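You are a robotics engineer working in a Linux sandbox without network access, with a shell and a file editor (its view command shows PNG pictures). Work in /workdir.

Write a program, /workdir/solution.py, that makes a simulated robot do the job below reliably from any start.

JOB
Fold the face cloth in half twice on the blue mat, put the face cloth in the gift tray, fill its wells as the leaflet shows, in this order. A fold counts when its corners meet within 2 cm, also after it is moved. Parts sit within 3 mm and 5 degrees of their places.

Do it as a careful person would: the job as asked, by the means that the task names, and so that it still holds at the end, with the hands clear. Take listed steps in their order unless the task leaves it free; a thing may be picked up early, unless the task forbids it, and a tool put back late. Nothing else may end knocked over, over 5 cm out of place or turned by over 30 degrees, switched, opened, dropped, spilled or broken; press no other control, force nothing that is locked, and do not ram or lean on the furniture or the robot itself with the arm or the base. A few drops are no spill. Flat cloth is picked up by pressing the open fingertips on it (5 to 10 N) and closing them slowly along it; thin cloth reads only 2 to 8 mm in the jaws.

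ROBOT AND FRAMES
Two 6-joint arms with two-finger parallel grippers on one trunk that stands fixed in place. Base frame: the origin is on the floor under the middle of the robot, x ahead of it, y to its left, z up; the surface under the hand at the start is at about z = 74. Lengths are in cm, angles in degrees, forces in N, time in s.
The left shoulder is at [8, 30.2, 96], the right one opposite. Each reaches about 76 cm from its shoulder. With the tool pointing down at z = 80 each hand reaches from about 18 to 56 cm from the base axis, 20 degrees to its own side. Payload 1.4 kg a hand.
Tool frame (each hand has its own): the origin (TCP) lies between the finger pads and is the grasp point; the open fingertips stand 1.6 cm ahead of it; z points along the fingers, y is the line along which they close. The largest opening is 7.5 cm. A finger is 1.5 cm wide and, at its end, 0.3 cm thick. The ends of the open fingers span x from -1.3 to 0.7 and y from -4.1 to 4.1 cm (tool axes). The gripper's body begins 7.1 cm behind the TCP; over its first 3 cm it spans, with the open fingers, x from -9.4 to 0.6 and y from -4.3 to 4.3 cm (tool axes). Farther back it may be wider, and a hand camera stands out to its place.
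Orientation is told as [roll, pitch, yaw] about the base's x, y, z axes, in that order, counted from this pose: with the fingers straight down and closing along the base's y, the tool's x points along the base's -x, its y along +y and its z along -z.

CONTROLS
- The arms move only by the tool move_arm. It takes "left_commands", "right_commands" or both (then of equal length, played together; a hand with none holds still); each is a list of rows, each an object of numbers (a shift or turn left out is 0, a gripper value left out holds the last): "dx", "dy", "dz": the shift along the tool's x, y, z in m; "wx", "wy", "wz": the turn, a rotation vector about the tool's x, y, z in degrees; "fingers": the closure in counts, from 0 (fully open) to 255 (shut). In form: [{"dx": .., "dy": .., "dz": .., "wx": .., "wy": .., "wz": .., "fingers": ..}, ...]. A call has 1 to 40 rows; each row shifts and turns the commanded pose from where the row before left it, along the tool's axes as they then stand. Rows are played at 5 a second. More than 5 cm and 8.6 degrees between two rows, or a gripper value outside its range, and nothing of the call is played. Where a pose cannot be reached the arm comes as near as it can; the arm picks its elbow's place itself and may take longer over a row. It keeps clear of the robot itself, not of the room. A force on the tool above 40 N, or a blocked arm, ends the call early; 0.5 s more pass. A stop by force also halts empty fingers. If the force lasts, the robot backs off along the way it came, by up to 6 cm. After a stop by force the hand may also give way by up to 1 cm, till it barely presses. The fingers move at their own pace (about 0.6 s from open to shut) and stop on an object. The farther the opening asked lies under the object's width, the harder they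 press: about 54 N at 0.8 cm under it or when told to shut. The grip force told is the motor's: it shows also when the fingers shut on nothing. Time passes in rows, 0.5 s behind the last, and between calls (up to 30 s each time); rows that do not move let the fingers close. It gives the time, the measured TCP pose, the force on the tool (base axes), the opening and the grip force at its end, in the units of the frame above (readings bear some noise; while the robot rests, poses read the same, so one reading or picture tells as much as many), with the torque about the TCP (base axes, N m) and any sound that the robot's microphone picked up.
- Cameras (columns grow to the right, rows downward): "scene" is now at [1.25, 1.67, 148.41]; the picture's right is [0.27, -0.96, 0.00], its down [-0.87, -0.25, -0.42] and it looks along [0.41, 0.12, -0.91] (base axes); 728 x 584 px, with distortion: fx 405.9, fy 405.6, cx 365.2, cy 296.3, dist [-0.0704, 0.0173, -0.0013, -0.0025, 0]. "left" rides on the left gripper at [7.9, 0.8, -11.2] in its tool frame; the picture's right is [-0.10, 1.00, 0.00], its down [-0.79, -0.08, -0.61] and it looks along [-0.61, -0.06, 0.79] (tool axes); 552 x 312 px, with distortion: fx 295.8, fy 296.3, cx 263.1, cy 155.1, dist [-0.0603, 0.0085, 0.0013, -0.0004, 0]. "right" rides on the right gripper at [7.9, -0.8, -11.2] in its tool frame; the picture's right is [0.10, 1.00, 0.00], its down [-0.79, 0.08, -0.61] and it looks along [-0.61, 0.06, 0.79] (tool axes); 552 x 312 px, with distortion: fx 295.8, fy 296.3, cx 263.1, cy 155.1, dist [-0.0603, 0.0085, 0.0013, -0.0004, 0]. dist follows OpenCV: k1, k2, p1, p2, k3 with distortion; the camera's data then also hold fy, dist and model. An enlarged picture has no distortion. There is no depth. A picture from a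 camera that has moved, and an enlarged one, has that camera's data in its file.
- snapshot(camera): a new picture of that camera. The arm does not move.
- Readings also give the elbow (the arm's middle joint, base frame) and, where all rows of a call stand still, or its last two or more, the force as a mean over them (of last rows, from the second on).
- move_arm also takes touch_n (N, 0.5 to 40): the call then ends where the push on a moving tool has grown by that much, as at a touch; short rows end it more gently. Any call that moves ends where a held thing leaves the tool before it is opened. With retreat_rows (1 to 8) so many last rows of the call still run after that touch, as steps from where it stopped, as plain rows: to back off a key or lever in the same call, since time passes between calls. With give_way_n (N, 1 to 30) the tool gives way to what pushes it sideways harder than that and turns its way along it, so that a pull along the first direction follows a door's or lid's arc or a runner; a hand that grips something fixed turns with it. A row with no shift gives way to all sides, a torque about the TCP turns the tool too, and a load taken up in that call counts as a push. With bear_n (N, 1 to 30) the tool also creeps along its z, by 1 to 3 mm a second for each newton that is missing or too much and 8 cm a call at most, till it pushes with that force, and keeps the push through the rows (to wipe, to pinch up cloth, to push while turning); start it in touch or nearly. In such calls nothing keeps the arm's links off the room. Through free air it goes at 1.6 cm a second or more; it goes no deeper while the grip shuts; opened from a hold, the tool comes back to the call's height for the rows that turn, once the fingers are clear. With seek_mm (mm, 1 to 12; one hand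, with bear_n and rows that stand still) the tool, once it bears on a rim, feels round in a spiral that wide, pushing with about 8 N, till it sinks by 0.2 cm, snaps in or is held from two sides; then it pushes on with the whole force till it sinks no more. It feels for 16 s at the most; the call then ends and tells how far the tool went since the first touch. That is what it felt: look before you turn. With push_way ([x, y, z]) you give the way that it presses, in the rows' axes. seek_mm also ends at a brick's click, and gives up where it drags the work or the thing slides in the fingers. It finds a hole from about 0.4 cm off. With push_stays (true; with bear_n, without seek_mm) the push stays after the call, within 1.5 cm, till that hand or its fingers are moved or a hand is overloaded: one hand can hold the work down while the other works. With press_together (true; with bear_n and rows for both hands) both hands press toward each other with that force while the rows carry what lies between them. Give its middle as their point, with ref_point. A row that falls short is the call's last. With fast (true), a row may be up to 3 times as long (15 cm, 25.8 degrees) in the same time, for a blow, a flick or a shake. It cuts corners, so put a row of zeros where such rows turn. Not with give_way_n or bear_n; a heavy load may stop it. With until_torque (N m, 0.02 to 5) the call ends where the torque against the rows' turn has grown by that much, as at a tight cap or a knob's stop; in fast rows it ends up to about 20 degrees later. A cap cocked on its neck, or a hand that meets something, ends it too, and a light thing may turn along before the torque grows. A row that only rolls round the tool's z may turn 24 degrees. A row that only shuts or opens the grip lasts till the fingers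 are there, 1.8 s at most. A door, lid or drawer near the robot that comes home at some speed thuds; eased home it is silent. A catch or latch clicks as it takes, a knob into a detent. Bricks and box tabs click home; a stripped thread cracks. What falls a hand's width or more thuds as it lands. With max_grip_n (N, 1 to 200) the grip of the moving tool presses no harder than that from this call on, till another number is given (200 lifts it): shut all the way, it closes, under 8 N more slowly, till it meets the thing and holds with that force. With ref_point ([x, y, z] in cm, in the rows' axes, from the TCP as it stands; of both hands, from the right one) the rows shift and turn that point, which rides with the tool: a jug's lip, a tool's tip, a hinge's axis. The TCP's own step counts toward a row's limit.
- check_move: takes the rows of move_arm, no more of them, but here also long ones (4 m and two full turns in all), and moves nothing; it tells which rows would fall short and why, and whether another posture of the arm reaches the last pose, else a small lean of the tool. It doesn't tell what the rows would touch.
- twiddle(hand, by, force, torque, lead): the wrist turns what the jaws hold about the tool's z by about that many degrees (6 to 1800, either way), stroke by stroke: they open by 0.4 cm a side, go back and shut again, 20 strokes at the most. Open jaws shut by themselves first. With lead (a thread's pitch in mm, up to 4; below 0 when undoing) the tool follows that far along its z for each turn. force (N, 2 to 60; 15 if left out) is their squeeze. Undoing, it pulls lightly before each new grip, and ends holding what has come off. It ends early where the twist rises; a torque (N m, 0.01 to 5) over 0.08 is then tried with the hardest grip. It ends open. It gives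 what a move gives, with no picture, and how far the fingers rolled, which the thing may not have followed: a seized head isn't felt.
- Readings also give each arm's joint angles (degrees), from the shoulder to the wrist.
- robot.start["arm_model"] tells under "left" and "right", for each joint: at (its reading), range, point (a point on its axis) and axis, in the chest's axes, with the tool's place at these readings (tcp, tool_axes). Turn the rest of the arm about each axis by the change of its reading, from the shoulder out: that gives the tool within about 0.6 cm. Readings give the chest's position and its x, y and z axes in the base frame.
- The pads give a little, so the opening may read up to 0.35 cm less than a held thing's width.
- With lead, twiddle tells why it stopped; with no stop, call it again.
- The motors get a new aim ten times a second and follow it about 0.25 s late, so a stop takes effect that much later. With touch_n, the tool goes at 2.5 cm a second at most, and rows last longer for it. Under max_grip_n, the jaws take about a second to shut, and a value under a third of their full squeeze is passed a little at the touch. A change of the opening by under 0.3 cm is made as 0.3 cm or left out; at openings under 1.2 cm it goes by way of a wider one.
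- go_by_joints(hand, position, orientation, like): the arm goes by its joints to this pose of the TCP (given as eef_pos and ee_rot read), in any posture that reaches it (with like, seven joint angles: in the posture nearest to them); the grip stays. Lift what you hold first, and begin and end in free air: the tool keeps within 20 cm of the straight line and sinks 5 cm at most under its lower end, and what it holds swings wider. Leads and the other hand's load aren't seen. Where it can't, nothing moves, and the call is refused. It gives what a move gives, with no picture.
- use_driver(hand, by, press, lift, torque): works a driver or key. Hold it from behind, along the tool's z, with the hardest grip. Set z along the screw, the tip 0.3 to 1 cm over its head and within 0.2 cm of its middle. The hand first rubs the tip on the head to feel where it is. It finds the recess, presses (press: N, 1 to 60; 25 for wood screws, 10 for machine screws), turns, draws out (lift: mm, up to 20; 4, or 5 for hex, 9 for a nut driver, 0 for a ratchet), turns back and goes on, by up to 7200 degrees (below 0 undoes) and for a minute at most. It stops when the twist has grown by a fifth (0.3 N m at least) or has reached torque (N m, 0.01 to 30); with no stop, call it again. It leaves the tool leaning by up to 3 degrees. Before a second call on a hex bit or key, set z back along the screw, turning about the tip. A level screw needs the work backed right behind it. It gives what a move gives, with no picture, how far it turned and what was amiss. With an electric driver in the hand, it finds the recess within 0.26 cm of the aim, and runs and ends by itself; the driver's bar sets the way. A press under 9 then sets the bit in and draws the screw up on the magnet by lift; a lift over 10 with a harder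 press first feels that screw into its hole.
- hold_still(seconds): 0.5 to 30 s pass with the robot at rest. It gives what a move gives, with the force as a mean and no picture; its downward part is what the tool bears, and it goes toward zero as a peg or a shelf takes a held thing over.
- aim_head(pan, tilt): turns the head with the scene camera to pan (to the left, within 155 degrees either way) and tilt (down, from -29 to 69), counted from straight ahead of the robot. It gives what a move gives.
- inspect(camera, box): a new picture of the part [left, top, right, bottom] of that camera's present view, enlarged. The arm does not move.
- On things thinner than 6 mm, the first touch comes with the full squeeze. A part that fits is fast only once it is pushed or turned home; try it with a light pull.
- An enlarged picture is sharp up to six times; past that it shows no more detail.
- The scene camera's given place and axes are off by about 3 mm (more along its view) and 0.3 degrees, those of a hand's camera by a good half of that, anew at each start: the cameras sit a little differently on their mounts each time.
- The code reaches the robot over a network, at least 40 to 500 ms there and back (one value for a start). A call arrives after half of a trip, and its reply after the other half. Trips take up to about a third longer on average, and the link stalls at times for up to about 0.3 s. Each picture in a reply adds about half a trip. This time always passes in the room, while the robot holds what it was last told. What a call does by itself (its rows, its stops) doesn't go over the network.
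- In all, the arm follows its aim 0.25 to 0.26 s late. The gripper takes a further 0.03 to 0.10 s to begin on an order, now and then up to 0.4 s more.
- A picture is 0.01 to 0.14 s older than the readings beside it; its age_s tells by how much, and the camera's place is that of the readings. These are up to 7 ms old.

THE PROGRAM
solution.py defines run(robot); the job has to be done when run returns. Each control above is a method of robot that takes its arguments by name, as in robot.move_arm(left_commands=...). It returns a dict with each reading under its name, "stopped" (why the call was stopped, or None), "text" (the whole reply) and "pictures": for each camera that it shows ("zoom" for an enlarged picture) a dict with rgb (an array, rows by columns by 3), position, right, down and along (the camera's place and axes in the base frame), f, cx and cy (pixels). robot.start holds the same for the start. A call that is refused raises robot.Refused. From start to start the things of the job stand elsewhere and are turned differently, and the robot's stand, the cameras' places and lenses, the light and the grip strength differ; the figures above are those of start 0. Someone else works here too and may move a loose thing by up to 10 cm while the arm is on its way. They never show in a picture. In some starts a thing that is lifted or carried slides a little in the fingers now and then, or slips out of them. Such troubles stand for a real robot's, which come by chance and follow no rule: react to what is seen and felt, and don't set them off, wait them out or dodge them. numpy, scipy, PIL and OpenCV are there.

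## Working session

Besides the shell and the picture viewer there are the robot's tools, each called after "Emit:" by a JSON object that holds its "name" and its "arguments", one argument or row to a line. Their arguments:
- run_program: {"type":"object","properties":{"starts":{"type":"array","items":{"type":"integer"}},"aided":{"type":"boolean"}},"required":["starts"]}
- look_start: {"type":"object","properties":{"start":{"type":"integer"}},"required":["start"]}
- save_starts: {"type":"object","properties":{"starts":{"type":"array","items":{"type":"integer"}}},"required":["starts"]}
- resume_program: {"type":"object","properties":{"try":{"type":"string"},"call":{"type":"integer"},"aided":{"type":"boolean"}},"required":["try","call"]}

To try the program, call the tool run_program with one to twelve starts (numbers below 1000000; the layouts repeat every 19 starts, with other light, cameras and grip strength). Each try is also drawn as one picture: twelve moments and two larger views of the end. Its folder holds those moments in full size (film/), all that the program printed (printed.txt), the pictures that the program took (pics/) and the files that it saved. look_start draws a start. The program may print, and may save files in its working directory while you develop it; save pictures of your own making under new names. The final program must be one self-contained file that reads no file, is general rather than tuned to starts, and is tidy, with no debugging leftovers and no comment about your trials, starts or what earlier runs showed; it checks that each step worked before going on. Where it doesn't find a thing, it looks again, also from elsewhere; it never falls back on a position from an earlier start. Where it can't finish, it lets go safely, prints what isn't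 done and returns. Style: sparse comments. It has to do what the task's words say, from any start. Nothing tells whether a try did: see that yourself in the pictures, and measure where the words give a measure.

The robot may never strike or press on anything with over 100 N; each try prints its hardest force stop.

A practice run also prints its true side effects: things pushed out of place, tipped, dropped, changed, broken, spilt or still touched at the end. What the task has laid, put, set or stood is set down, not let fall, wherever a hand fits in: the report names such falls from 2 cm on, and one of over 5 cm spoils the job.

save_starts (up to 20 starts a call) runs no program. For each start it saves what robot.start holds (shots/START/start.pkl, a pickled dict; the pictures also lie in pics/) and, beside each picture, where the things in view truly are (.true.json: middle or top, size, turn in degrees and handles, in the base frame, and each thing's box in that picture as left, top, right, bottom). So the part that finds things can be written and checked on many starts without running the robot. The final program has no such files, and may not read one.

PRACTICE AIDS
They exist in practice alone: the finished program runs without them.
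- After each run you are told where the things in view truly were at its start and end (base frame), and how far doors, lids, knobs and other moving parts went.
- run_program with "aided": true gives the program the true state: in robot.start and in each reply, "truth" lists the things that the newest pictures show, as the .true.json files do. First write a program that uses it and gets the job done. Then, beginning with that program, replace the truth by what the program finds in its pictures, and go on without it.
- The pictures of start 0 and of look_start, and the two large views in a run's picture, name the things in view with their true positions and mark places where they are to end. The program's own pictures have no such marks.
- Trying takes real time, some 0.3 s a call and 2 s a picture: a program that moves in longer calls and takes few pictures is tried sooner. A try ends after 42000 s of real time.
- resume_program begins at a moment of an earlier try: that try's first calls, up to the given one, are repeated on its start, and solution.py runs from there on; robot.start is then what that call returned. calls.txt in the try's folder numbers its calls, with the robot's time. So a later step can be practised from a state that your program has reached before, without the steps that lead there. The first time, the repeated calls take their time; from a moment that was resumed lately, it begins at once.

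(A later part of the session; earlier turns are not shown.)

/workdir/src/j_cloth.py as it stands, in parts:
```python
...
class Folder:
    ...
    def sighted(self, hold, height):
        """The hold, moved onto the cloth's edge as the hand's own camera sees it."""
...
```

```bash
cd /workdir && cat exp/full.py exp/log.py exp/glog.py tools/full.sh tools/build.sh; cat src/g_clothsee.py; ls runs data
```

```text
traced(Folder, 'pinch', 'tug', 'laid_corners', 'quad', 'corner_leads', 'unmoved', 'plan_spread', 'back_off')
traced(Worker, 'tray_moved')
traced(Packer, 'try_well', 'back_off')
_fw = fit_wooden


def fit_wooden(view, thing, reaches, hidden=None):
    out = _fw(view, thing, reaches, hidden)
    if reaches[0] == 10:
        log('    wood', type(thing).__name__, thing.pose, '%.2f' % out)
    return out


def dump(w, f):
    pickle.dump({'%.1f' % STATE['time']: ([h.fault.tolist() for h in w.hands], f.ahead, f.side)}, open('state.pkl', 'ab'))


def after(cls, name, then):
    def wrapper(self, *a, _f=getattr(cls, name), **k):
        STATE['good'] = a[0].name if name == 'pack' else STATE.get('good')
        out = _f(self, *a, **k)
        then(self, *a)
        return out
    setattr(cls, name, wrapper)


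def cloth_step(name):
    def then(f):
        f.worker.snap()
        dump(f.worker, f)
        if 'face cloth' in STATE['truth']:
            log('==', name, cloth(), f.side, rel(f.ahead))
    after(Folder, name, then)


for _n in ('fold_once', 'fold_twice', 'to_tray'):
    cloth_step(_n)
after(Packer, 'pack', lambda k, g: log('==', g.name, true_good(g.name)))
after(Worker, 'get_ready', lambda w: (log('== ready', *[(len(h.looks), h.fault[:6]) for h in w.hands], *['%s %.2f' % (n, f.score) for n, f in w.found.items()]), STATE.update(cloth=1)))
_run = run


def run(robot):
    log('layout', layout(robot))
    try:
        _run(robot)
    except Exception as e:
        log(traceback.format_exc())
        print(repr(e))
    robot.aim_head(pan=0, tilt=58)
    t = STATE['truth'].get('gift tray')
    if t:
        w = Body(robot)
        w.zoom(w.snap(), np.array(t['centre']) + grid((-17, 17), (-17, 17), [0]))
        log('== end', *[n + ' ' + true_good(n).split('WELL')[-1] for n in NAMES], _cloth(), rel(0))


import pickle, time, traceback
np.set_printoptions(precision=1, suppress=True, linewidth=200)
TRAYS = {0: [43.5, -9.1], 1: [34.8, -13.6], 2: [33.3, 1.6], 3: [38.1, -16.0], 4: [35.0, -18.1], 5: [38.8, -7.8], 6: [37.2, -21.2], 7: [36.2, -16.1], 8: [38.7, -21.5], 9: [35.4, -2.5], 10: [47.1, -3.0], 11: [32.5, -17.3], 12: [42.7, 0.9], 13: [35.2, -19.8], 14: [35.6, -18.7], 15: [36.8, -6.4], 16: [33.3, -14.8], 17: [33.2, -5.3], 18: [35.6, -12.1]}
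ARM_MODEL = {'left': {'at': [-7.2, 15.17, 0.0, 92.04, 72.65, 90.25, -7.48], 'range': [[-148.0, 173.0], [-88.0, 118.0], [0.0, 0.0], [2.0, 175.0], [-88.0, 88.0], [2.0, 178.0], [-118.0, 118.0]], 'point': [[6.0, 30.0, -4.09], [7.98, 30.25, 0.0], [7.98, 30.25, 0.0], [14.84, 31.11, 25.48], [39.82, 34.27, 23.96], [43.76, 34.77, 16.57], [39.85, 34.29, 13.03]], 'axis': [[0.0, 0.0, -1.0], [-0.1253, 0.9921, 0.0], [0.0, 0.0, 0.0], [-0.1253, 0.9921, 0.0], [-0.1253, 0.9921, 0.0], [0.9921, 0.1253, 0.0025], [-0.0019, -0.0046, 1.0]], 'slides': [False, False, False, False, False, False, False], 'tcp': [35.47, 34.37, -0.08], 'tool_axes': [[-1.0, 0.0049, -0.0019], [0.0049, 1.0, 0.0046], [0.0019, 0.0046, -1.0]]}, 'right': {'at': [49.86, 28.6, 0.0, 73.27, 77.72, 89.64, 49.62], 'range': [[-148.0, 173.0], [-88.0, 118.0], [0.0, 0.0], [2.0, 175.0], [-88.0, 88.0], [2.0, 178.0], [-118.0, 118.0]], 'point': [[6.0, -30.0, -4.09], [7.29, -28.47, 0.0], [7.29, -28.47, 0.0], [15.43, -18.81, 23.18], [31.68, 0.46, 24.01], [34.27, 3.52, 16.64], [31.72, 0.54, 13.08]], 'axis': [[0.0, 0.0, 1.0], [-0.7645, 0.6446, 0.0], [0.0, 0.0, 0.0], [-0.7645, 0.6446, 0.0], [-0.7645, 0.6446, 0.0], [-0.6446, -0.7645, -0.0072], [-0.0001, 0.0096, -1.0]], 'slides': [False, False, False, False, False, False, False], 'tcp': [27.32, 0.64, -0.01], 'tool_axes': [[-1.0, -0.0042, 0.0001], [-0.0042, 0.9999, 0.0096], [-0.0001, 0.0096, -1.0]]}}
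T0, STATE, LOG = time.time(), {'time': 0, 'truth': {}}, []


def log(*a):
    with open('log.txt', 'a') as f:
        print('%4.0f/%4.0f' % (STATE['time'], time.time() - T0), *a, file=f)


def remember(reply):
    STATE['time'], STATE['reply'] = reply.get('time', STATE['time']), reply
    for t in reply.get('truth', []):
        if 'centre' in t:
            STATE['truth'][t['name']] = dict(t, time=STATE['time'])


def cloth():
    t = STATE['truth'].get('face cloth')
    return '' if not t else str(t['own_corners']).replace(', ', ',') + ' o%.2f t%.1f' % (t['lies_open'], t['top_z']) + ' (old)' * (t['time'] < STATE['time'] - 1)


def mismatch():
    t = STATE['truth'].get('face cloth')
    if not t:
        return ''
    c = np.array(t['own_corners'])[:, :2]
    return ' '.join('%d%d:%.1f' % (i, j, dist(c[i], c[j])) for i, j in ((0, 3), (1, 2), (0, 1), (2, 3), (0, 2), (1, 3)) if dist(c[i], c[j]) < 12)


_note, _play = Body.note, Body.play


def note(self, reply):
    remember(reply)
    return _note(self, reply)


def play(self, rows, may_stop=False, **options):
    try:
        return _play(self, rows, may_stop, **options)
    finally:
        r = STATE['reply']
        log('  ', '%dr' % max(map(len, rows.values())), *(k for k in options if k != 'push_way'), r['stopped'] or '',
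            *('%s%s e%s Fz%.0f o%.2f' % (h.name[0], h.p, (10 * (h.p - h.aim[0])).round().astype(int), r[h.name + '_force'][2], h.opening) for h in rows),
            cloth() if STATE.get('cloth') else '')
        if r['stopped'] or any('out of reach' in k for k in r):
            log('TEXT', r['text'].replace('\n', ' | ')[:900])


Body.note, Body.play = note, play


def traced(cls, *names):
    for name in names:
        def wrapper(self, *a, _f=getattr(cls, name), _n=name, **k):
            log('>', _n)
            out = _f(self, *a, **k)
            if out is not None:
                log('<', _n, str(out).replace('\n', '')[:200])
            return out
        setattr(cls, name, wrapper)


def layout(robot):
    remember(robot.start)
    robot.start.setdefault('arm_model', ARM_MODEL)
    t = STATE['truth'].get('gift tray')
    return min(TRAYS, key=lambda n: dist(TRAYS[n], t['centre'][:2])) if t else -1


def rel(ahead):
    c = np.array(STATE['truth']['face cloth']['own_corners'])[:, :2]
    M = np.array([way(ahead), way(ahead + 90)])[:, :2]
    pairs = [(i, j) for i in range(4) for j in range(i) if dist(c[i], c[j]) < 12]
    return ' '.join('%d-%d(%.1f %.1f)' % (i, j, *(M @ (c[i] - c[j]))) for i, j in pairs if i + j != 2 and i + j != 4) + ' max %.1f' % max([dist(c[i], c[j]) for i, j in pairs] or [99])

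NAMES = dict(tin='balm tin', fizzer='bath fizzer', bottle='bath oil bottle', brush='nail brush', soap='lilac soap')
TRUE_WELL = {k: v.mean(0) for k, v in Tray.WELLS.items()}


def true_good(name):
    t, tr = STATE['truth'].get(NAMES[name]), STATE['truth'].get('gift tray')
    if not t:
        return ''
    c = np.array(t['centre'], float)
    loc = (c - tr['centre']) @ turn(UP, tr['yaw'] + 90)
    off = loc[:2] - TRUE_WELL[name]
    return '%s t%s y%s' % (c, t['tilt'], t['yaw']) + (' WELL%s' % (10 * off).round().astype(int)) * int(abs(off).max() < 3) + ' (old)' * (t['time'] < STATE['time'] - 1)


def note_good(self, what, hand, view, seen, before):
    if what == 'seat':
        seat = self.worker.seated(seen.good)
        log('    seat', seen.good.name, 'in %.2f free %.2f d%s t%.0f' % (seen.score, before.score, (10 * (before.p - seat.p)).round().astype(int), tilt_of(before.R)), true_good(seen.good.name))
        hand = self.worker.left
    else:
        log('   ', what, 'd%s r%s s%.2f' % ((10 * (seen.p - before.p) @ (hand.R if what == 'feel' else np.eye(3))).round().astype(int),
            (to_rotvec(seen.R @ before.R.T) @ hand.R).round().astype(int), seen.score), true_good(seen.good.name))
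    im, g = view.rgb.copy(), seen.good
    eye = (view.pos - seen.p) @ seen.R
    a, b = (((eye - g.points) * n).sum(-1) > 0 for n in (g.one, g.other))
    for q in view.project(g.points[np.where(g.smooth, a ^ b, a | b)] @ seen.R.T + seen.p):
        cv2.circle(im, tuple(np.round(q * 8).astype(int)), 8, (255, 0, 0), -1, cv2.LINE_AA, 3)
    STATE['n'] = STATE.get('n', 0) + 1
    if what != 'well':
        cv2.imwrite('g%03d_%s_%s.png' % (STATE['n'], what, g.name), im[..., ::-1])
        pickle.dump(dict(view=view.__dict__, p=hand.p, R=hand.R, o=hand.opening, mat=self.worker.mat, name=g.name, before=(before.p, before.R),
                         seen=(seen.p, seen.R), truth=STATE['truth'], tray=self.worker.tray.pose), open('g%03d_%s.pkl' % (STATE['n'], what), 'wb'))


Packer.note = note_good
_plan = Planner.plan


def plan(self, found):
    STATE['good'] = found.good.name
    out = _plan(self, found)
    log('PLAN', found.good.name, found.p, 'tilt %.0f s%.2f' % (tilt_of(found.R), found.score), true_good(found.good.name), '->', out[0].name, 'yaw %.0f lean %d w%.1f fit %.1f' % (out[1].yaw, out[1].lean, out[1].width, self.best[1]), out[2])
    return out


Planner.plan = plan
_print = print


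def print(*a, **k):
    if not k:
        log('PRINT', *a)
    _print(*a, **k)

_cloth = cloth
cloth = lambda: true_good(STATE['good']) if STATE.get('good') else _cloth()
_pc = place_camera


def place_camera(*a):
    out = _pc(*a)
    log('    tray', out and 'x%s sd%s' % (out[0], (10 * np.sqrt(np.diag(out[1]))).round(1)))
    return out
#!/bin/bash
# whole program + logging -> solution.py
cd /workdir; cat src/*.py exp/log.py exp/glog.py exp/full.py "$@" > solution.py; python3 -m py_compile solution.py && wc -l solution.py; python3 -m pyflakes solution.py 2>/dev/null | head
#!/bin/bash
# usage: build.sh files...   (concatenate into solution.py)
cd /workdir; cat "$@" > solution.py; python3 -m py_compile solution.py && wc -l solution.py


CLOTH_SIDE = 27.6
CLOTH_TOP = MAT_Z + 0.6


def cloth_and_mat(view, mat):
    """For each pixel, how likely it shows cloth, and the mat; in deep shade the two differ by hue alone."""
    shares = colour_shares(view, mat)
    rgb = cv2.GaussianBlur(view.rgb, (0, 0), 1.2) + 4.0
    warmth = np.log(rgb[..., 0] / rgb[..., 1] * mat[1] / mat[0])
    shade = rgb[..., 1] < 0.75 * exposed_like(view, mat)[1]
    cloth = shares['cream'] + shares['purple'] + shares['white'] + 0.5 * shares['wood']
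    return np.maximum(cloth, shade & (warmth > 0.16)), np.maximum(shares['mat'], shade & (warmth < 0.07))


def cloth_mask(view, mat, area, on_wood):
    """The largest patch of cloth within that area of the picture."""
    cloth = sum(map(colour_shares(view, mat).get, ('cream', 'purple', 'white'))) if on_wood else cloth_and_mat(view, mat)[0]
    mask = ndi.binary_opening((cloth > 0.4) & (area > 0)).astype(np.uint8)
    slit = cv2.getStructuringElement(cv2.MORPH_ELLIPSE, (1 + 2 * int(0.7 * view.f[0] / (view.pos[2] - MAT_Z)),) * 2)
    patches, count = ndi.label(cv2.morphologyEx(mask, cv2.MORPH_CLOSE, slit))
    if not count:
        return np.zeros_like(area)
    best = 1 + ndi.sum(cloth, patches, np.arange(1, count + 1)).argmax()
    return ndi.binary_fill_holes(patches == best).astype(np.uint8)


def outline_of(view, mask, levels=(CLOTH_TOP,), gap=0.2):
    """The outline, anticlockwise and evenly spaced, of a slab that fills the mask on each of these levels."""
    rows, cols = np.nonzero(mask[::4, ::4])
    if len(rows) < 20:
        return np.zeros((0, 2))
    seen = view.on_level(4 * np.c_[cols, rows], levels[0])[:, :2]
    cell, low = 0.08, seen.min(0) - 2
    x, y = np.meshgrid(*(np.arange(a, min(b, a + 60), cell) for a, b in zip(low, seen.max(0) + 2)))
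    plan = np.min([sample(mask * 255, view.project(at(np.dstack([x, y]), z))) for z in levels], 0)
    contours = cv2.findContours((plan > 127).astype(np.uint8), cv2.RETR_EXTERNAL, cv2.CHAIN_APPROX_NONE)[0]
    if not contours or max(map(len, contours)) < 60:
        return np.zeros((0, 2))
    points = ndi.gaussian_filter1d(low + cell * max(contours, key=len)[:, 0], 1, axis=0, mode='wrap')
    if cv2.contourArea(points.astype(np.float32), True) < 0:
        points = points[::-1]
    run = np.r_[0, np.cumsum(np.linalg.norm(np.diff(points, axis=0), axis=1))]
    return np.stack([np.interp(np.arange(0, run[-1], gap), run, c) for c in points.T], -1)


def edge_offsets(view, cloth, mat, ends, out, z, span=3.0):
    """How far out from the line between these ends the cloth meets the mat, at each end; None where too little shows."""
    runs, steps = np.linspace(0.03, 0.97, 48), np.arange(-span, span, 0.05)
    px = view.project(at(ends[0] + runs[:, None, None] * (ends[1] - ends[0]) + steps[:, None] * out[:2], z))
    inside, outside = (ndi.uniform_filter1d(sample(share.astype(np.float32), px), 12, axis=1) for share in (cloth, mat))
    score = np.minimum(inside[:, :-16], outside[:, 16:]) + 0.2 * (inside[:, :-16] - inside[:, 16:] - abs(inside[:, 8:-8] - 0.5))
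    seen = score.max(1) > 0.65
    runs, offsets = runs[seen], steps[8:-8][score.argmax(1)][seen]
    if len(runs) < 12 or np.ptp(runs) < 0.4:
        return None
    return least_squares(lambda x: x[0] + (x[1] - x[0]) * runs - offsets, [np.median(offsets)] * 2, loss='cauchy', f_scale=0.15).x


def fit_line(points):
    """A point on the best line, its direction (as the points run), and the points' scatter."""
    mean = points.mean(0)
    _, s, vt = np.linalg.svd(points - mean, full_matrices=False)
    return mean, vt[0] * np.sign(vt[0] @ (points[-1] - points[0])), s[1] / np.sqrt(len(points))


def crossing(one, other):
    return one[0] + one[1] * np.linalg.lstsq(np.c_[one[1], -other[1]], other[0] - one[0], rcond=None)[0][0]


class Corner:
    """A corner of an outline: its place, the headings of its two sides, and how far it is from a crisp right angle."""

    def __init__(self, outline, i, reach=17):
        ring = np.roll(outline, -i, 0)
        ahead, behind = fit_line(ring[2:reach]), fit_line(ring[-2:-reach:-1])
        self.p, self.run = crossing(ahead, behind), 0.2 * i
        self.ahead, self.behind = heading(ahead[1]), heading(behind[1])
        self.angle = (self.behind - self.ahead) % 360
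        self.blunt = np.linalg.norm(ring[np.arange(-4, 5)] - self.p, axis=1).min()
        self.flaw = abs(self.angle - 88) / 30 + self.blunt / 0.3 + (ahead[2] + behind[2]) / 0.15


def corners_of(outline):
    if len(outline) < 60:
        return []
    before, after = outline - np.roll(outline, 8, 0), np.roll(outline, -8, 0) - outline
    bend = np.degrees(np.arctan2(before[:, 0] * after[:, 1] - before[:, 1] * after[:, 0], (before * after).sum(1)))
    peaks = np.nonzero((bend > 45) & (bend == ndi.maximum_filter1d(bend, 13, mode='wrap')))[0]
    return sorted((Corner(outline, i) for i in peaks), key=lambda c: c.flaw)


def corner_pairs(outline):
    """The right and the left corner of each edge that faces away from the robot, the crispest first."""
    corners = [corner for corner in corners_of(outline) if corner.flaw < 2.2]
    pairs = [(a, b) for a, b in product(corners, corners)
             if a.flaw + b.flaw < 3.3 and 23 < (b.run - a.run) % (0.2 * len(outline)) < 33 and a.p[1] < b.p[1]]
    return sorted(pairs, key=lambda pair: pair[0].flaw + pair[1].flaw)[:3]


def quad_of(outline, ahead):
    """The near right, far right, far left and near left corners of a nearly square-cornered outline, or None."""
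    if len(outline) < 100:
        return None
    ahead += wrap(cv2.minAreaRect(outline.astype(np.float32))[2] - ahead, 90)
    sides = []
    for out in ahead + np.array([-90, 0, 90, 180]):
        depth, across = outline @ way(out)[:2], outline @ way(out + 90)[:2]
        middle = abs(across - (across.max() + across.min()) / 2) < 0.38 * np.ptp(across)
        side = middle & (depth > (depth.max() + depth.min()) / 2)
        if side.sum() < 10:
            return None
        sides.append(fit_line(outline[side]))
    if max(side[2] for side in sides) > 0.8:
        return None
    return np.array([crossing(sides[k - 1], sides[k]) for k in range(4)])
data:
cal21.pkl
cal27.pkl
cal29.pkl
cal31.pkl
cal37.pkl
cal45.pkl
calfit.pkl
found0.pkl
found1.pkl
found10.pkl
found11.pkl
found12.pkl
found13.pkl
found14.pkl
found15.pkl
found16.pkl
found17.pkl
found18.pkl
found2.pkl
found3.pkl
found4.pkl
found5.pkl
found6.pkl
found7.pkl
found8.pkl
found9.pkl
r022
r023
r025
r026_57
r026_58
r026_59
r026_60
r026_61
r026_62
r027_63
r027_64
r027_65
r027_66
r027_67
r027_68
r028_69
r028_70
r028_71
r028_72
r028_73
r028_74
r028_75
r028_76
r028_77
r028_78
r028_79
r028_80
steps1.pkl
steps3.pkl
survey0.pkl
survey1.pkl
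survey10.pkl
survey11.pkl
survey12.pkl
survey13.pkl
survey14.pkl
survey15.pkl
survey16.pkl
survey17.pkl
survey18.pkl
survey2.pkl
survey3.pkl
survey4.pkl
survey5.pkl
survey6.pkl
survey7.pkl
survey8.pkl
survey9.pkl

runs:
002_start1
003_start0
004_start0
005_start0
006_start8
007_start8
008_start8
009_start8
010_start8
011_start0
011_start1
011_start2
011_start3
011_start4
011_start5
011_start6
011_start7
011_start8
011_start9
012_start10
012_start11
012_start12
012_start13
012_start14
012_start15
012_start16
012_start17
012_start18
013_start21
013_start27
013_start29
013_start31
013_start37
013_start45
014_start0
014_start1
014_start12
014_start13
014_start4
014_start8
015_start0
015_start1
015_start12
015_start13
015_start4
015_start8
016_start0
016_start1
016_start12
016_start13
016_start4
016_start8
017_start0
018_start0
019_start0
019_start1
019_start12
019_start13
019_start3
019_start7
020_start1
021_start1
022_start1
023_start1
024_start1
024_start3
025_start1
026_start57
026_start58
026_start59
026_start60
026_start61
026_start62
027_start63
027_start64
027_start65
027_start66
027_start67
027_start68
028_start69
028_start70
028_start71
028_start72
028_start73
028_start74
028_start75
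028_start76
028_start77
028_start78
028_start79
028_start80
```

```bash
cd /workdir
ls data/r026_57 | head -50; for n in 57 58 59 60 61 62; do echo "--- $n"; grep -E "layout|==|PRINT|PLAN|seat " data/r026_$n/log.txt | cut -c1-200 | head -45; done
```

```text
g001_pick.pkl
g002_pick.pkl
g003_feel.pkl
g005_feel.pkl
g007_seat.pkl
g008_pick.pkl
g009_pick.pkl
g010_feel.pkl
g011_pick.pkl
g012_pick.pkl
g013_feel.pkl
g015_feel.pkl
g017_seat.pkl
g018_pick.pkl
g019_pick.pkl
g020_feel.pkl
g022_feel.pkl
g024_seat.pkl
g025_pick.pkl
g026_pick.pkl
g027_feel.pkl
g028_pick.pkl
g029_pick.pkl
g030_feel.pkl
g032_feel.pkl
g034_seat.pkl
g035_pick.pkl
g036_pick.pkl
g037_pick.pkl
g038_pick.pkl
g039_feel.pkl
g041_feel.pkl
g043_seat.pkl
g044_seat.pkl
g045_seat.pkl
g046_seat.pkl
g047_seat.pkl
log.txt
state.pkl
--- 57
   0/   0 layout 0
  55/ 159 == ready (3, array([ 0.3,  0.1,  0.2, -0.2,  1.2,  1.2])) (3, array([-0.2,  0.1, -0.1,  1.4, -0.3, -1. ])) tin 1.26 fizzer 1.28 bottle 1.20 brush 1.03 soap 1.16
 148/ 730 == fold_once [[27.1,34.6,74.3],[24.9,7.1,74.4],[25.7,6.0,75.8],[25.6,33.4,75.6]] o0.52 t75.9 1 2-1(0.9 -1.0) 3-0(-1.4 -1.3) max 1.9
 181/ 970 == fold_twice [[26.1,5.5,76.1],[24.9,7.3,74.3],[25.3,6.2,74.8],[24.6,4.9,75.6]] o0.27 t77.3 1 1-0(-1.3 1.7) 2-1(0.5 -1.1) 3-0(-1.5 -0.7) 3-2(-0.6 -1.3) max 2.4
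 221/1380 == to_tray [[31.6,-16.7,76.2],[31.2,-14.3,74.8],[31.3,-15.7,75.0],[31.0,-17.3,75.6]] o0.26 t78.7 1 1-0(0.2 -2.4) 2-1(0.0 1.4) 3-0(0.6 0.5) 3-2(0.4 1.6) max 3.0
 221/1392 PLAN tin [43.  42.4 75.4] tilt 0 s1.38 [43.1 42.6 75.4] t0 y86.0 -> left yaw 45 lean 40 w4.6 fit 0.9 None
 269/1533     seat tin in 1.37 free 1.38 d[ 0 -1  0] t1 [56.3 -7.9 75.9] t0 y12.0 WELL[ 1 -1]
 269/1533 == tin [56.3 -7.9 75.9] t0 y12.0 WELL[ 1 -1]
 269/1547 PLAN fizzer [44.4 63.3 76.5] tilt 0 s1.37 [44.4 63.6 76.5] t0 y33.0 -> left yaw 0 lean 10 w3.8 fit 1.0 [32.5  9.  75.6]
 307/1663 PLAN fizzer [32.7  9.1 75.6] tilt 0 s1.36 [32.6  9.1 75.6] t0 y33.0 -> right yaw 150 lean 20 w3.8 fit 1.0 None
 350/1795     seat fizzer in 1.38 free 1.40 d[-1 -1  1] t3 [ 56.6 -14.3  76.1] t0 y-72.0 WELL[-1 -2]
 350/1795 == fizzer [ 56.6 -14.3  76.1] t0 y-72.0 WELL[-1 -2]
 350/1809 PLAN bottle [40.8 49.7 78.7] tilt 0 s1.25 [40.7 49.9 78.7] t0 y-36.0 -> left yaw 0 lean 30 w3.2 fit 0.9 None
 394/1954     seat bottle in 1.33 free 1.35 d[ 3 -1 -3] t2 [55.8 -1.8 78.3] t0 y-66.0 WELL[2 0]
 394/1954 == bottle [55.8 -1.8 78.3] t0 y-66.0 WELL[2 0]
 394/1968 PLAN brush [48.9 44.1 76.2] tilt 9 s1.18 [48.8 44.1 76.2] t8 y-83.0 -> left yaw 278 lean 10 w2.6 fit 1.0 [32.5  9.  75.8]
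 434/2094 PLAN brush [32.2  8.8 75.6] tilt 0 s1.13 [32.3  9.  75.7] t0 y-74.0 -> right yaw 106 lean 10 w2.6 fit 1.0 None
 472/2232     seat brush in 1.26 free 1.31 d[  3  -2 -11] t13 [ 50.4 -13.1  76.2] t0 y-85.0 WELL[-1  0]
 472/2232 == brush [ 50.4 -13.1  76.2] t0 y-85.0 WELL[-1  0]
 472/2244 PLAN soap [51.5 63.8 77.2] tilt 0 s1.22 [51.5 64.  77.2] t0 y-8.0 -> left yaw 352 lean 30 w2.4 fit 0.9 None
 491/2291 PRINT stopped in row 3 (left hand): the held thing left the tool; the commanded pose is now the measured one; trying again
 498/2325 PLAN soap [47.5 71.6 76.3] tilt 0 s1.32 [47.5 71.8 76.3] t180 y-12.0 -> left yaw 438 lean 30 w6.4 fit 0.9 None
 558/2544     seat soap in 1.29 free 1.34 d[ 5 -2 -3] t5 [49.8 -3.9 76.8] t180 y-85.0 WELL[ 1 -2]
 558/2544 == soap [49.8 -3.9 76.8] t180 y-85.0 WELL[ 1 -2]
 558/2547     seat tin in 1.37 free 1.37 d[ 0 -1  1] t1 [56.3 -8.  75.9] t0 y12.0 WELL[ 1 -2]
 558/2552     seat fizzer in 1.38 free 1.39 d[-1 -1  1] t2 [ 56.7 -14.3  76.1] t0 y-72.0 WELL[ 0 -2]
 558/2556     seat bottle in 1.30 free 1.33 d[ 6 -1 -6] t2 [55.8 -1.9 78.3] t0 y-66.0 WELL[ 2 -1]
 558/2561     seat brush in 1.27 free 1.33 d[  4  -1 -11] t10 [ 50.4 -13.1  76.2] t0 y-85.0 WELL[-1  0]
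 558/2561 PRINT The cloth is folded and in the tray, and the wells are filled.
 558/2569 == end tin [ 1 -2] fizzer [ 0 -2] bottle [ 2 -1] brush [-1  0] soap [ 1 -2] [[31.6,-16.7,76.2],[31.2,-14.3,74.8],[31.3,-15.7,75.0],[31.0,-17.3,75.6]] o0.26 t78.7 1-0(-0.4 2.4) 2-1(0.1 -1.4) 
--- 58
   0/   0 layout 1
  60/ 174 == ready (3, array([-0.1, -0.2, -0. , -0.8, -0.9,  1.1])) (3, array([ 0. ,  0. , -0.1,  0.8, -0.7, -4. ])) tin 1.23 fizzer 1.30 bottle 1.15 brush 1.07 soap 1.13
 154/ 765 == fold_once [[28.3,30.3,74.3],[26.4,2.7,74.4],[27.4,2.0,75.8],[27.3,29.5,75.5]] o0.52 t75.8 1 2-1(1.0 -0.6) 3-0(-1.0 -0.9) max 1.3
 193/1058 == fold_twice [[26.9,2.4,76.2],[26.5,3.0,74.3],[27.1,2.3,74.9],[26.2,1.4,75.6]] o0.27 t77.2 1 1-0(-0.4 0.6) 2-1(0.6 -0.7) 3-0(-0.6 -1.0) 3-2(-0.9 -0.9) max 1.6
 236/1505 == to_tray [[21.8,-19.6,76.5],[22.4,-19.9,74.8],[23.1,-20.8,75.4],[22.0,-20.9,76.2]] o0.26 t77.6 1 1-0(-0.6 0.3) 2-1(-0.6 0.9) 3-0(-0.1 1.3) 3-2(1.1 0.0) max 1.8
 236/1519 PLAN tin [29.6 50.2 76.3] tilt 0 s1.36 [29.3 50.2 76.3] t0 y160.0 -> left yaw 0 lean 30 w4.6 fit 0.9 None
 286/1651     seat tin in 1.35 free 1.37 d[-1  0  0] t1 [ 47.5 -12.7  75.9] t0 y130.0 WELL[0 0]
 286/1651 == tin [ 47.5 -12.7  75.9] t0 y130.0 WELL[0 0]
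 286/1668 PLAN fizzer [21.9 63.4 76.5] tilt 0 s1.33 [21.6 63.4 76.5] t0 y139.0 -> left yaw 0 lean 40 w3.8 fit 0.6 None
 310/1723 PRINT stopped in row 5 (left hand): the held thing left the tool; the commanded pose is now the measured one; trying again
 316/1753 PLAN fizzer [21.1 63.6 76.5] tilt 0 s1.33 [20.8 63.6 76.5] t0 y138.0 -> left yaw 0 lean 40 w3.8 fit 0.6 None
 369/1936     seat fizzer in 1.39 free 1.40 d[-1  0  1] t2 [ 48.1 -19.2  76.1] t0 y93.0 WELL[ 1 -1]
 369/1936 == fizzer [ 48.1 -19.2  76.1] t0 y93.0 WELL[ 1 -1]
 369/1952 PLAN bottle [31.2 39.9 77.8] tilt 0 s1.20 [30.9 39.8 77.8] t0 y45.0 -> left yaw 60 lean 30 w3.2 fit 1.0 None
 415/2107     seat bottle in 1.34 free 1.36 d[ 2 -1 -5] t1 [47.4 -6.8 78.3] t0 y-57.0 WELL[0 0]
 415/2107 == bottle [47.4 -6.8 78.3] t0 y-57.0 WELL[0 0]
 415/2124 PLAN brush [43.  44.  76.3] tilt 12 s1.22 [42.6 43.8 76.4] t10 y56.0 -> left yaw 56 lean 10 w2.6 fit 0.9 [32.5  9.  75.8]
 451/2253 PLAN brush [32.9  8.7 75.6] tilt 0 s1.13 [32.4  8.5 75.7] t0 y59.0 -> right yaw 59 lean 10 w2.6 fit 1.0 None
 489/2377     seat brush in 1.28 free 1.26 d[ 4 -3 -8] t6 [ 42.  -17.9  76.2] t0 y93.0 WELL[2 0]
 489/2377 == brush [ 42.  -17.9  76.2] t0 y93.0 WELL[2 0]
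 489/2390 PLAN soap [44.9 64.4 77.2] tilt 0 s1.20 [44.6 64.3 77.2] t0 y126.0 -> left yaw 397 lean 20 w6.4 fit 0.9 None
 565/2724 PRINT the soap did not go into its well; trying again
 598/2861     seat soap in 1.31 free 1.35 d[ 4 -1 -3] t6 [41.5 -8.5 76.8] t0 y93.0 WELL[1 2]
 598/2861 == soap [41.5 -8.5 76.8] t0 y93.0 WELL[1 2]
 598/2865     seat tin in 1.35 free 1.37 d[-2  0  1] t1 [ 47.7 -12.9  75.9] t0 y130.0 WELL[-1  0]
 598/2869     seat fizzer in 1.39 free 1.40 d[-1  0  1] t2 [ 48.1 -19.3  76.1] t0 y92.0 WELL[ 0 -1]
 598/2874     seat bottle in 1.31 free 1.33 d[ 4 -1 -8] t0 [47.4 -6.8 78.3] t0 y-57.0 WELL[-1  1]
 598/2878     seat brush in 1.29 free 1.32 d[ 2 -2 -5] t5 [ 42.  -17.9  76.2] t0 y93.0 WELL[1 1]
 598/2878 PRINT The cloth is folded and in the tray, and the wells are filled.
 598/2888 == end tin [-1  0] fizzer [ 0 -1] bottle [-1  1] brush [1 1] soap [1 2] [[21.9,-19.6,76.5],[22.6,-20.0,74.8],[23.2,-20.9,75.4],[22.1,-20.9,76.2]] o0.26 t77.6 1-0(0.7 -0.4) 2-1(0.6 -0.9) 3-0(
--- 59
   0/   0 layout 2
  64/ 178 == ready (3, array([ 0.6,  0.1,  0.3, -0.7,  1.6, -0.5])) (3, array([0.2, 0.2, 0. , 0.7, 3. , 0.6])) tin 1.26 fizzer 1.26 bottle 1.27 brush 1.14 soap 1.17
 244/1192 == fold_once [[24.8,43.9,74.3],[27.4,16.7,74.4],[26.9,17.3,75.9],[25.6,44.6,75.4]] o0.52 t75.9 -1 2-1(-0.4 0.7) 3-0(0.9 0.6) max 1.1
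 285/1470 == fold_twice [[24.8,43.7,74.3],[25.0,42.6,76.4],[25.4,44.4,75.6],[25.4,44.3,74.8]] o0.27 t77.5 -1 1-0(0.1 -1.1) 2-1(0.6 1.8) 3-0(0.7 0.5) 3-2(-0.0 -0.1) max 1.8
 343/2003 == to_tray [[29.8,0.7,74.8],[28.3,1.1,76.8],[30.3,0.7,75.9],[30.6,0.6,75.3]] o0.27 t77.9 -1 1-0(-0.5 -1.5) 2-1(0.6 2.0) 3-0(0.2 0.8) 3-2(0.1 0.3) max 2.4
 343/2022 PLAN tin [34.4 51.3 75.4] tilt 0 s1.35 [34.3 51.  75.4] t0 y40.0 -> left yaw 45 lean 10 w4.6 fit 0.9 None
 396/2200     seat tin in 1.36 free 1.37 d[-1 -1  2] t2 [41.7 -4.5 75.9] t0 y-35.0 WELL[-1 -2]
 396/2200 == tin [41.7 -4.5 75.9] t0 y-35.0 WELL[-1 -2]
 396/2222 PLAN fizzer [31.  70.3 76.5] tilt 0 s1.33 [30.9 69.9 76.5] t0 y87.0 -> left yaw 0 lean 20 w3.8 fit 0.9 None
 819/3714 PRINT the fizzer did not go into its well; trying again
 848/3815 PLAN fizzer [38.  14.9 75.8] tilt 90 s0.90 [38.1 14.7 75.6] t0 y101.0 -> left yaw 18 lean 40 w3.8 fit 0.3 [32.5 15.  75.6]
 870/3864 PRINT the fizzer is not where it was; trying again
 879/3899 PLAN fizzer [37.9 14.9 75.8] tilt 90 s0.90 [38.1 14.7 75.6] t0 y101.0 -> left yaw 19 lean 40 w3.8 fit 0.3 [32.5 15.  75.6]
 905/3934 PRINT the fizzer is not where it was; trying again
 915/3969 PLAN fizzer [37.9 14.9 75.8] tilt 90 s0.89 [38.1 14.7 75.6] t0 y101.0 -> left yaw 19 lean 40 w3.8 fit 0.3 [32.5 15.  75.6]
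 940/4005 PRINT the fizzer is not where it was; trying again
 949/4054 PLAN fizzer [38.  14.9 75.8] tilt 90 s0.90 [38.1 14.7 75.6] t0 y101.0 -> left yaw 19 lean 40 w3.8 fit 0.3 [32.5 15.  75.6]
 975/4107 PRINT the fizzer is not where it was; trying again
 985/4150 PLAN fizzer [38.  14.9 75.8] tilt 90 s0.89 [38.1 14.7 75.6] t0 y101.0 -> left yaw 19 lean 40 w3.8 fit 0.3 [32.5 15.  75.6]
1035/4279 PLAN fizzer [32.4 15.7 75.6] tilt 0 s1.02 [32.2 15.5 75.9] t91 y134.0 -> right yaw 60 lean 10 w3.8 fit 0.9 None
1167/4907 PRINT stopped in row 10 (right hand): the force on the tool passed its limit at 49 N (the readings are from after the stop); the commanded pose is now the measured one; trying again
1196/5038 PLAN fizzer [29.6 10.1 75.6] tilt 0 s0.98 [29.3  9.7 75.8] t91 y149.0 -> right yaw 30 lean 10 w3.8 fit 1.0 None
1219/5088 PRINT the fingers did not close on the fizzer; trying again
1227/5130 PLAN fizzer [29.6 10.  75.6] tilt 0 s0.99 [29.3  9.6 75.8] t91 y149.0 -> right yaw 90 lean 10 w3.8 fit 1.0 None
1250/5188 PRINT the fingers did not close on the fizzer; trying again
1258/5230 PLAN fizzer [29.8 10.  75.6] tilt 0 s0.98 [29.5  9.7 75.9] t91 y149.0 -> right yaw 60 lean 10 w3.8 fit 1.0 None
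1308/5400     seat fizzer in 1.16 free 1.19 d[0 1 1] t7 [ 42.4 -10.7  76.6] t91 y134.0 WELL[2 2]
1308/5400 == fizzer [ 42.4 -10.7  76.6] t91 y134.0 WELL[2 2]
1308/5419 PLAN bottle [38.5 64.7 78.7] tilt 0 s1.33 [38.3 64.3 78.7] t0 y126.0 -> left yaw 0 lean 10 w3.2 fit 1.0 None
1357/5568     seat bottle in 1.32 free 1.35 d[ 1 -1 -6] t1 [41.2  1.4 78.3] t0 y127.0 WELL[-2  0]
1357/5568 == bottle [41.2  1.4 78.3] t0 y127.0 WELL[-2  0]
1357/5586 PLAN brush [29.1 59.6 76.5] tilt 0 s1.27 [28.9 59.2 76.6] t0 y22.0 -> left yaw 23 lean 10 w2.6 fit 0.9 None
1439/6017 PRINT the brush did not go into its well; trying again
1468/6168 PLAN brush [33.5 15.1 75.6] tilt 0 s1.35 [33.2 14.8 75.7] t0 y30.0 -> left yaw 29 lean 10 w2.6 fit 0.9 None
1519/6374     seat brush in 1.30 free 1.36 d[ 1 -4 -8] t7 [35.9 -9.9 76.2] t0 y-85.0 WELL[-1 -1]
1519/6374 == brush [35.9 -9.9 76.2] t0 y-85.0 WELL[-1 -1]
1519/6393 PLAN soap [43.  75.  77.2] tilt 0 s1.26 [42.8 74.5 77.2] t0 y-133.0 -> left yaw 47 lean 30 w2.4 fit 1.0 None
1575/6650 PRINT the tray is not to be seen; trying again
1575/6699 PRINT the tray is not to be seen; trying again
1575/6748 PRINT the tray is not to be seen; trying again
1575/6804 PRINT the tray is not to be seen; trying again
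1575/6861 PRINT the tray is not to be seen; trying again
1575/6918 PRINT the tray is not to be seen; trying again
1575/6986 PRINT the tray is not to be seen; trying again
1575/7054 PRINT the tray is not to be seen; trying again
--- 60
   0/   0 layout 3
  57/ 165 == ready (3, array([-0.2, -0.3, -0.3, -4.5,  1.5, -0.1])) (3, array([-0.3,  0.1, -0. ,  1.7, -0.7,  3.7])) tin 1.26 fizzer 1.25 bottle 1.12 brush 1.15 soap 1.12
 152/ 758 == fold_once [[31.4,27.2,74.3],[30.3,-0.4,74.4],[30.8,-1.9,75.7],[29.8,25.6,75.5]] o0.52 t75.7 1 2-1(0.6 -1.5) 3-0(-1.5 -1.7) max 2.3
 193/1067 == fold_twice [[31.1,0.1,76.9],[30.1,0.0,74.3],[30.5,-1.4,74.8],[29.6,-1.0,75.4]] o0.27 t77.3 1 1-0(-1.0 -0.1) 2-1(0.4 -1.4) 3-0(-1.5 -1.1) 3-2(-0.9 0.4) max 1.9
 234/1490 == to_tray [[25.0,-18.1,77.1],[24.3,-17.5,74.8],[24.4,-19.2,75.0],[23.5,-18.7,75.7]] o0.27 t77.8 1 1-0(0.8 -0.4) 2-1(-0.5 1.6) 3-0(1.3 1.0) 3-2(1.0 -0.3) max 1.7
 234/1504 PLAN tin [25.  39.9 76. ] tilt 20 s1.36 [24.8 39.6 76. ] t21 y166.0 -> left yaw 90 lean 10 w4.6 fit 1.0 [35.5  9.  75.4]
 272/1620 PLAN tin [35.2  8.8 75.4] tilt 0 s1.35 [35.2  8.6 75.4] t0 y152.0 -> right yaw 0 lean 10 w4.6 fit 1.0 None
 312/1740     seat tin in 1.37 free 1.38 d[0 1 0] t2 [ 50.5 -18.9  75.9] t0 y150.0 WELL[0 3]
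 312/1740 == tin [ 50.5 -18.9  75.9] t0 y150.0 WELL[0 3]
 312/1756 PLAN fizzer [33.6 61.3 76.1] tilt 18 s1.36 [33.1 61.  76.1] t20 y176.0 -> left yaw 90 lean 10 w3.8 fit 1.0 [35.5  9.  75.6]
 324/1774 PRINT the fizzer is not where it was; trying again
 331/1808 PLAN fizzer [39.6 65.1 75.6] tilt 0 s1.39 [39.1 64.7 75.6] t0 y-143.0 -> left yaw 0 lean 10 w3.8 fit 1.0 [32.5  9.  75.6]
 374/1953 PLAN fizzer [32.4  8.6 75.6] tilt 0 s1.37 [32.3  8.3 75.6] t0 y-144.0 -> right yaw 0 lean 10 w3.8 fit 1.0 None
 413/2083     seat fizzer in 1.38 free 1.40 d[-2  1  0] t2 [ 48.7 -25.1  76.1] t0 y-114.0 WELL[-2  2]
 413/2083 == fizzer [ 48.7 -25.1  76.1] t0 y-114.0 WELL[-2  2]
 413/2100 PLAN bottle [29.1 32.5 77.8] tilt 0 s1.16 [28.8 32.2 77.8] t0 y-138.0 -> left yaw 45 lean 10 w3.2 fit 1.0 [32.5  9.  77.8]
 452/2246 PLAN bottle [32.1  8.5 77.8] tilt 0 s1.15 [31.9  8.3 77.8] t0 y-138.0 -> right yaw 60 lean 10 w3.2 fit 1.0 None
 496/2395     seat bottle in 1.34 free 1.37 d[ 0 -2 -2] t1 [ 51.9 -13.4  78.3] t0 y177.0 WELL[-1  0]
 496/2395 == bottle [ 51.9 -13.4  78.3] t0 y177.0 WELL[-1  0]
 496/2410 PLAN brush [38.1 33.  75.6] tilt 0 s1.20 [37.7 32.6 75.7] t0 y-44.0 -> left yaw 316 lean 10 w2.6 fit 1.0 [32.5  9.  75.8]
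 534/2540 PLAN brush [32.5  8.8 75.6] tilt 0 s1.07 [32.1  8.7 75.7] t0 y-43.0 -> right yaw 137 lean 10 w2.6 fit 1.0 None
 575/2678     seat brush in 1.35 free 1.35 d[ 1 -1 -4] t4 [ 43.3 -22.1  76.2] t0 y-106.0 WELL[0 2]
 575/2678 == brush [ 43.3 -22.1  76.2] t0 y-106.0 WELL[0 2]
 575/2693 PLAN soap [46.1 56.  77.2] tilt 0 s1.21 [45.6 55.7 77.2] t0 y-45.0 -> left yaw 404 lean 40 w6.4 fit 0.9 None
 622/2841     seat soap in 1.31 free 1.36 d[-1  1  5] t5 [ 45.7 -13.   76.8] t0 y-104.0 WELL[-1  2]
 622/2841 == soap [ 45.7 -13.   76.8] t0 y-104.0 WELL[-1  2]
 622/2844     seat tin in 1.36 free 1.38 d[0 1 0] t2 [ 50.5 -18.9  75.9] t0 y150.0 WELL[0 3]
 622/2848     seat fizzer in 1.38 free 1.40 d[-2  0  0] t2 [ 48.7 -25.1  76.1] t0 y-114.0 WELL[-2  2]
 622/2852     seat bottle in 1.33 free 1.35 d[ 2 -2 -4] t1 [ 51.9 -13.4  78.3] t0 y177.0 WELL[-1  0]
 622/2856     seat brush in 1.34 free 1.34 d[  1  -3 -11] t17 [ 43.3 -22.1  76.2] t0 y-106.0 WELL[0 2]
 622/2856 PRINT The cloth is folded and in the tray, and the wells are filled.
 622/2866 == end tin [0 3] fizzer [-2  2] bottle [-1  0] brush [0 2] soap [-1  2] [[25.0,-18.1,77.1],[24.3,-17.5,74.8],[24.4,-19.2,75.0],[23.5,-18.7,75.7]] o0.27 t77.8 1-0(-0.7 0.6) 2-1(0.1 -1.7) 3-0(
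--- 61
   0/   0 layout 4
  57/ 160 == ready (3, array([ 0.1,  0.1,  0.3,  0.8,  0.4, -7.6])) (3, array([ 0.7, -0.3,  0. , -0.9,  2.2, -0.3])) tin 1.27 fizzer 1.29 bottle 1.11 brush 1.12 soap 1.10
 169/ 814 == fold_once [[27.2,24.0,74.3],[28.8,-3.3,74.4],[30.1,-4.2,75.8],[26.3,22.9,75.5]] o0.52 t75.8 1 2-1(1.2 -1.0) 3-0(-1.0 -1.0) max 1.6
 206/1057 == fold_twice [[29.2,1.5,77.4],[28.8,-3.1,74.4],[29.6,-4.1,74.8],[28.7,-5.7,75.5]] o0.27 t79.4 1 1-0(-0.7 -4.6) 2-1(0.7 -1.1) 3-0(-1.0 -7.1) 3-2(-1.0 -1.5) max 7.2
 244/1474 == to_tray [[22.9,-26.6,76.0],[23.1,-24.0,74.8],[23.6,-25.7,74.8],[22.6,-27.4,75.0]] o0.27 t77.4 1 1-0(-0.5 -2.5) 2-1(-0.3 1.8) 3-0(0.4 0.8) 3-2(1.2 1.6) max 3.4
 244/1490 PLAN tin [36.1 29.3 75.4] tilt 0 s1.37 [36.3 29.6 75.4] t0 y-171.0 -> left yaw 75 lean 40 w4.6 fit 0.9 None
 289/1609     seat tin in 1.37 free 1.38 d[-1 -2  0] t1 [ 47.8 -16.1  75.9] t0 y85.0 WELL[ 1 -2]
 289/1609 == tin [ 47.8 -16.1  75.9] t0 y85.0 WELL[ 1 -2]
 289/1626 PLAN fizzer [40.5 51.  76.5] tilt 0 s1.38 [40.6 51.4 76.5] t0 y-91.0 -> left yaw 0 lean 10 w3.8 fit 1.0 [32.5  9.  75.6]
 328/1739 PLAN fizzer [33.   8.7 75.6] tilt 0 s1.37 [33.3  8.8 75.6] t0 y-92.0 -> right yaw 0 lean 10 w3.8 fit 1.0 None
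 367/1860     seat fizzer in 1.38 free 1.40 d[-2  0  0] t2 [ 48.7 -22.3  76.1] t0 y-31.0 WELL[0 1]
 367/1860 == fizzer [ 48.7 -22.3  76.1] t0 y-31.0 WELL[0 1]
 367/1876 PLAN bottle [27.7 30.3 77.8] tilt 0 s1.15 [27.8 30.5 77.8] t0 y175.0 -> left yaw 75 lean 30 w3.2 fit 1.0 None
 412/2020     seat bottle in 1.33 free 1.33 d[ 3 -2 -5] t1 [ 47.1 -10.1  78.3] t0 y55.0 WELL[1 1]
 412/2020 == bottle [ 47.1 -10.1  78.3] t0 y55.0 WELL[1 1]
 412/2037 PLAN brush [34.4 36.6 76.5] tilt 0 s1.22 [34.5 36.7 76.6] t0 y157.0 -> left yaw 336 lean 10 w2.6 fit 1.0 [32.5  9.  75.8]
 437/2102 PRINT stopped in row 7 (left hand): the held thing left the tool; the commanded pose is now the measured one; trying again
 444/2156 PLAN brush [28.4 -9.6 78.6] tilt 101 s1.08 [37.5 22.6 75.7] t0 y160.0 -> left yaw 364 lean 0 w3.5 fit 0.4 [32.5  9.  75.3]
 470/2215 PRINT the fingers did not close on the brush; trying again
 480/2256 PLAN brush [27.9 -9.7 78.6] tilt 101 s1.09 [37.5 22.6 75.7] t0 y160.0 -> left yaw 365 lean -5 w3.5 fit 0.4 [32.5  9.  75.3]
 493/2284 PRINT the brush is not where it was; trying again
 504/2326 PLAN brush [28.1 -9.6 78.8] tilt 101 s1.07 [37.5 22.6 75.7] t0 y160.0 -> left yaw 364 lean 0 w3.5 fit 0.6 [32.5  9.  75.3]
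 527/2381 PRINT the fingers did not close on the brush; trying again
 537/2417 PLAN brush [27.8 -9.7 78.5] tilt 101 s1.08 [37.5 22.6 75.7] t0 y160.0 -> left yaw 365 lean -5 w3.5 fit 0.3 [32.5  9.  75.3]
 558/2468 PRINT the fingers did not close on the brush; trying again
 568/2508 PLAN brush [28.1 -9.6 78.7] tilt 101 s1.07 [37.5 22.6 75.7] t0 y160.0 -> left yaw 364 lean 0 w3.5 fit 0.5 [32.5  9.  75.3]
 589/2557 PRINT the fingers did not close on the brush; trying again
 599/2598 PLAN brush [28.  -9.7 78.6] tilt 101 s1.09 [37.5 22.6 75.7] t0 y160.0 -> left yaw 365 lean -5 w3.5 fit 0.3 [32.5  9.  75.3]
 620/2652 PRINT the fingers did not close on the brush; trying again
 630/2689 PLAN brush [28.4 -9.6 78.6] tilt 101 s1.09 [37.5 22.6 75.7] t0 y160.0 -> left yaw 364 lean 0 w3.5 fit 0.4 [32.5  9.  75.3]
 652/2737 PRINT the fingers did not close on the brush; trying again
 661/2772 PLAN brush [27.9 -9.7 78.6] tilt 101 s1.09 [37.5 22.6 75.7] t0 y160.0 -> left yaw 365 lean -5 w3.5 fit 0.4 [32.5  9.  75.3]
 685/2830 PRINT the fingers did not close on the brush; trying again
 695/2851 PRINT Stopped, as the brush could not be got into its well. Not done: brush into its well, soap into its well.
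 695/2859 == end tin [ 1 -1] fizzer [0 1] bottle [1 1] brush [37.5 22.6 75.7] t0 y160.0 soap [27.6 53.6 77.2] t0 y-163.0 [[23.2,-26.6,76.0],[23.4,-24.0,74.8],[23.9,-25.7,74.8],[22.9,-27.4,75.0]] o0.28
--- 62
   0/   0 layout 5
  68/ 195 == ready (3, array([ 0.1,  0.3,  0.1, -0.2,  0.5,  0.2])) (3, array([ 0.4, -0.2, -0. , -2.4,  1.6, -1.2])) tin 1.29 fizzer 1.22 bottle 1.12 brush 1.06 soap 1.10
 195/ 938 == fold_once [[33.3,34.9,74.3],[29.9,7.6,74.4],[30.3,6.9,75.7],[32.1,34.2,75.5]] o0.52 t75.7 1 2-1(0.5 -0.7) 3-0(-1.1 -0.8) max 1.4
 237/1212 == fold_twice [[30.8,7.6,76.2],[29.9,7.8,74.3],[30.0,7.1,74.9],[29.9,6.4,75.7]] o0.27 t77.1 1 1-0(-0.9 0.1) 2-1(0.2 -0.7) 3-0(-0.8 -1.3) 3-2(-0.0 -0.7) max 1.5
 294/1728 == to_tray [[26.3,-0.2,76.6],[26.6,1.1,74.8],[25.6,0.7,75.4],[25.0,0.8,76.1]] o0.27 t77.6 1 1-0(1.3 -0.2) 2-1(-0.5 1.0) 3-0(0.9 1.4) 3-2(0.1 0.6) max 1.6
 294/1747 PLAN tin [37.1 38.4 75.4] tilt 0 s1.38 [37.2 38.8 75.4] t0 y-76.0 -> left yaw 30 lean 30 w4.6 fit 0.9 None
 348/1902     seat tin in 1.36 free 1.38 d[1 0 0] t2 [51.6 -8.5 75.9] t0 y-134.0 WELL[1 0]
 348/1902 == tin [51.6 -8.5 75.9] t0 y-134.0 WELL[1 0]
 348/1922 PLAN fizzer [20.2 68.1 76. ] tilt 18 s1.34 [20.2 68.6 76.1] t19 y-158.0 -> left yaw 0 lean 10 w3.8 fit 1.0 [32.5 12.  75.6]
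 396/2074 PLAN fizzer [32.5 12.1 75.6] tilt 0 s1.37 [32.3 12.3 75.6] t0 y-159.0 -> right yaw 0 lean 10 w3.8 fit 1.0 None
 409/2106 PRINT the fizzer is not where it was; trying again
 418/2169 PLAN fizzer [23.1  9.1 75.6] tilt 0 s1.33 [22.9  9.3 75.6] t0 y-161.0 -> right yaw 90 lean 10 w3.8 fit 1.0 None
 472/2328     seat fizzer in 1.38 free 1.40 d[-2  1  1] t3 [ 50.9 -14.7  76.1] t0 y154.0 WELL[-2  1]
 472/2328 == fizzer [ 50.9 -14.7  76.1] t0 y154.0 WELL[-2  1]
 472/2347 PLAN bottle [24.5 37.1 77.8] tilt 0 s1.18 [24.4 37.4 77.8] t0 y-69.0 -> left yaw 90 lean 30 w3.2 fit 1.0 None
 523/2512     seat bottle in 1.35 free 1.36 d[ 3  0 -6] t0 [51.8 -2.4 78.3] t0 y174.0 WELL[-1  1]
 523/2512 == bottle [51.8 -2.4 78.3] t0 y174.0 WELL[-1  1]
 523/2532 PLAN brush [43.8 47.1 76.5] tilt 0 s1.15 [43.8 47.4 76.6] t0 y7.0 -> left yaw 7 lean 40 w2.6 fit 0.9 None
 585/2729     seat brush in 1.36 free 1.37 d[ 0 -2  0] t2 [ 45.1 -12.9  76.2] t0 y-94.0 WELL[0 0]
 585/2729 == brush [ 45.1 -12.9  76.2] t0 y-94.0 WELL[0 0]
 585/2745 PLAN soap [41.6 60.4 77.2] tilt 0 s1.16 [41.7 60.8 77.2] t0 y-74.0 -> left yaw 107 lean 20 w2.4 fit 0.9 None
 644/2918     seat soap in 1.32 free 1.35 d[-1  0  5] t6 [45.8 -3.5 76.8] t0 y86.0 WELL[1 0]
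 644/2918 == soap [45.8 -3.5 76.8] t0 y86.0 WELL[1 0]
 644/2923     seat tin in 1.36 free 1.37 d[-1  0  1] t0 [51.6 -8.5 75.9] t0 y-134.0 WELL[1 0]
 644/2927     seat fizzer in 1.38 free 1.39 d[-1  0  0] t2 [ 50.9 -14.7  76.1] t0 y154.0 WELL[-2  1]
 644/2932     seat bottle in 1.31 free 1.33 d[ 4  0 -6] t1 [51.8 -2.4 78.3] t0 y174.0 WELL[-1  1]
 644/2936     seat brush in 1.36 free 1.37 d[ 0 -2  0] t3 [ 45.1 -12.9  76.2] t0 y-94.0 WELL[0 0]
 644/2936 PRINT The cloth is folded and in the tray, and the wells are filled.
 644/2946 == end tin [1 0] fizzer [-2  1] bottle [-1  1] brush [0 0] soap [1 0] [[26.3,-0.2,76.6],[26.7,1.1,74.8],[25.7,0.7,75.4],[25.1,0.8,76.1]] o0.27 t77.6 1-0(0.4 1.3) 2-1(-1.0 -0.4) 3-0(-1.2 1.0)
```

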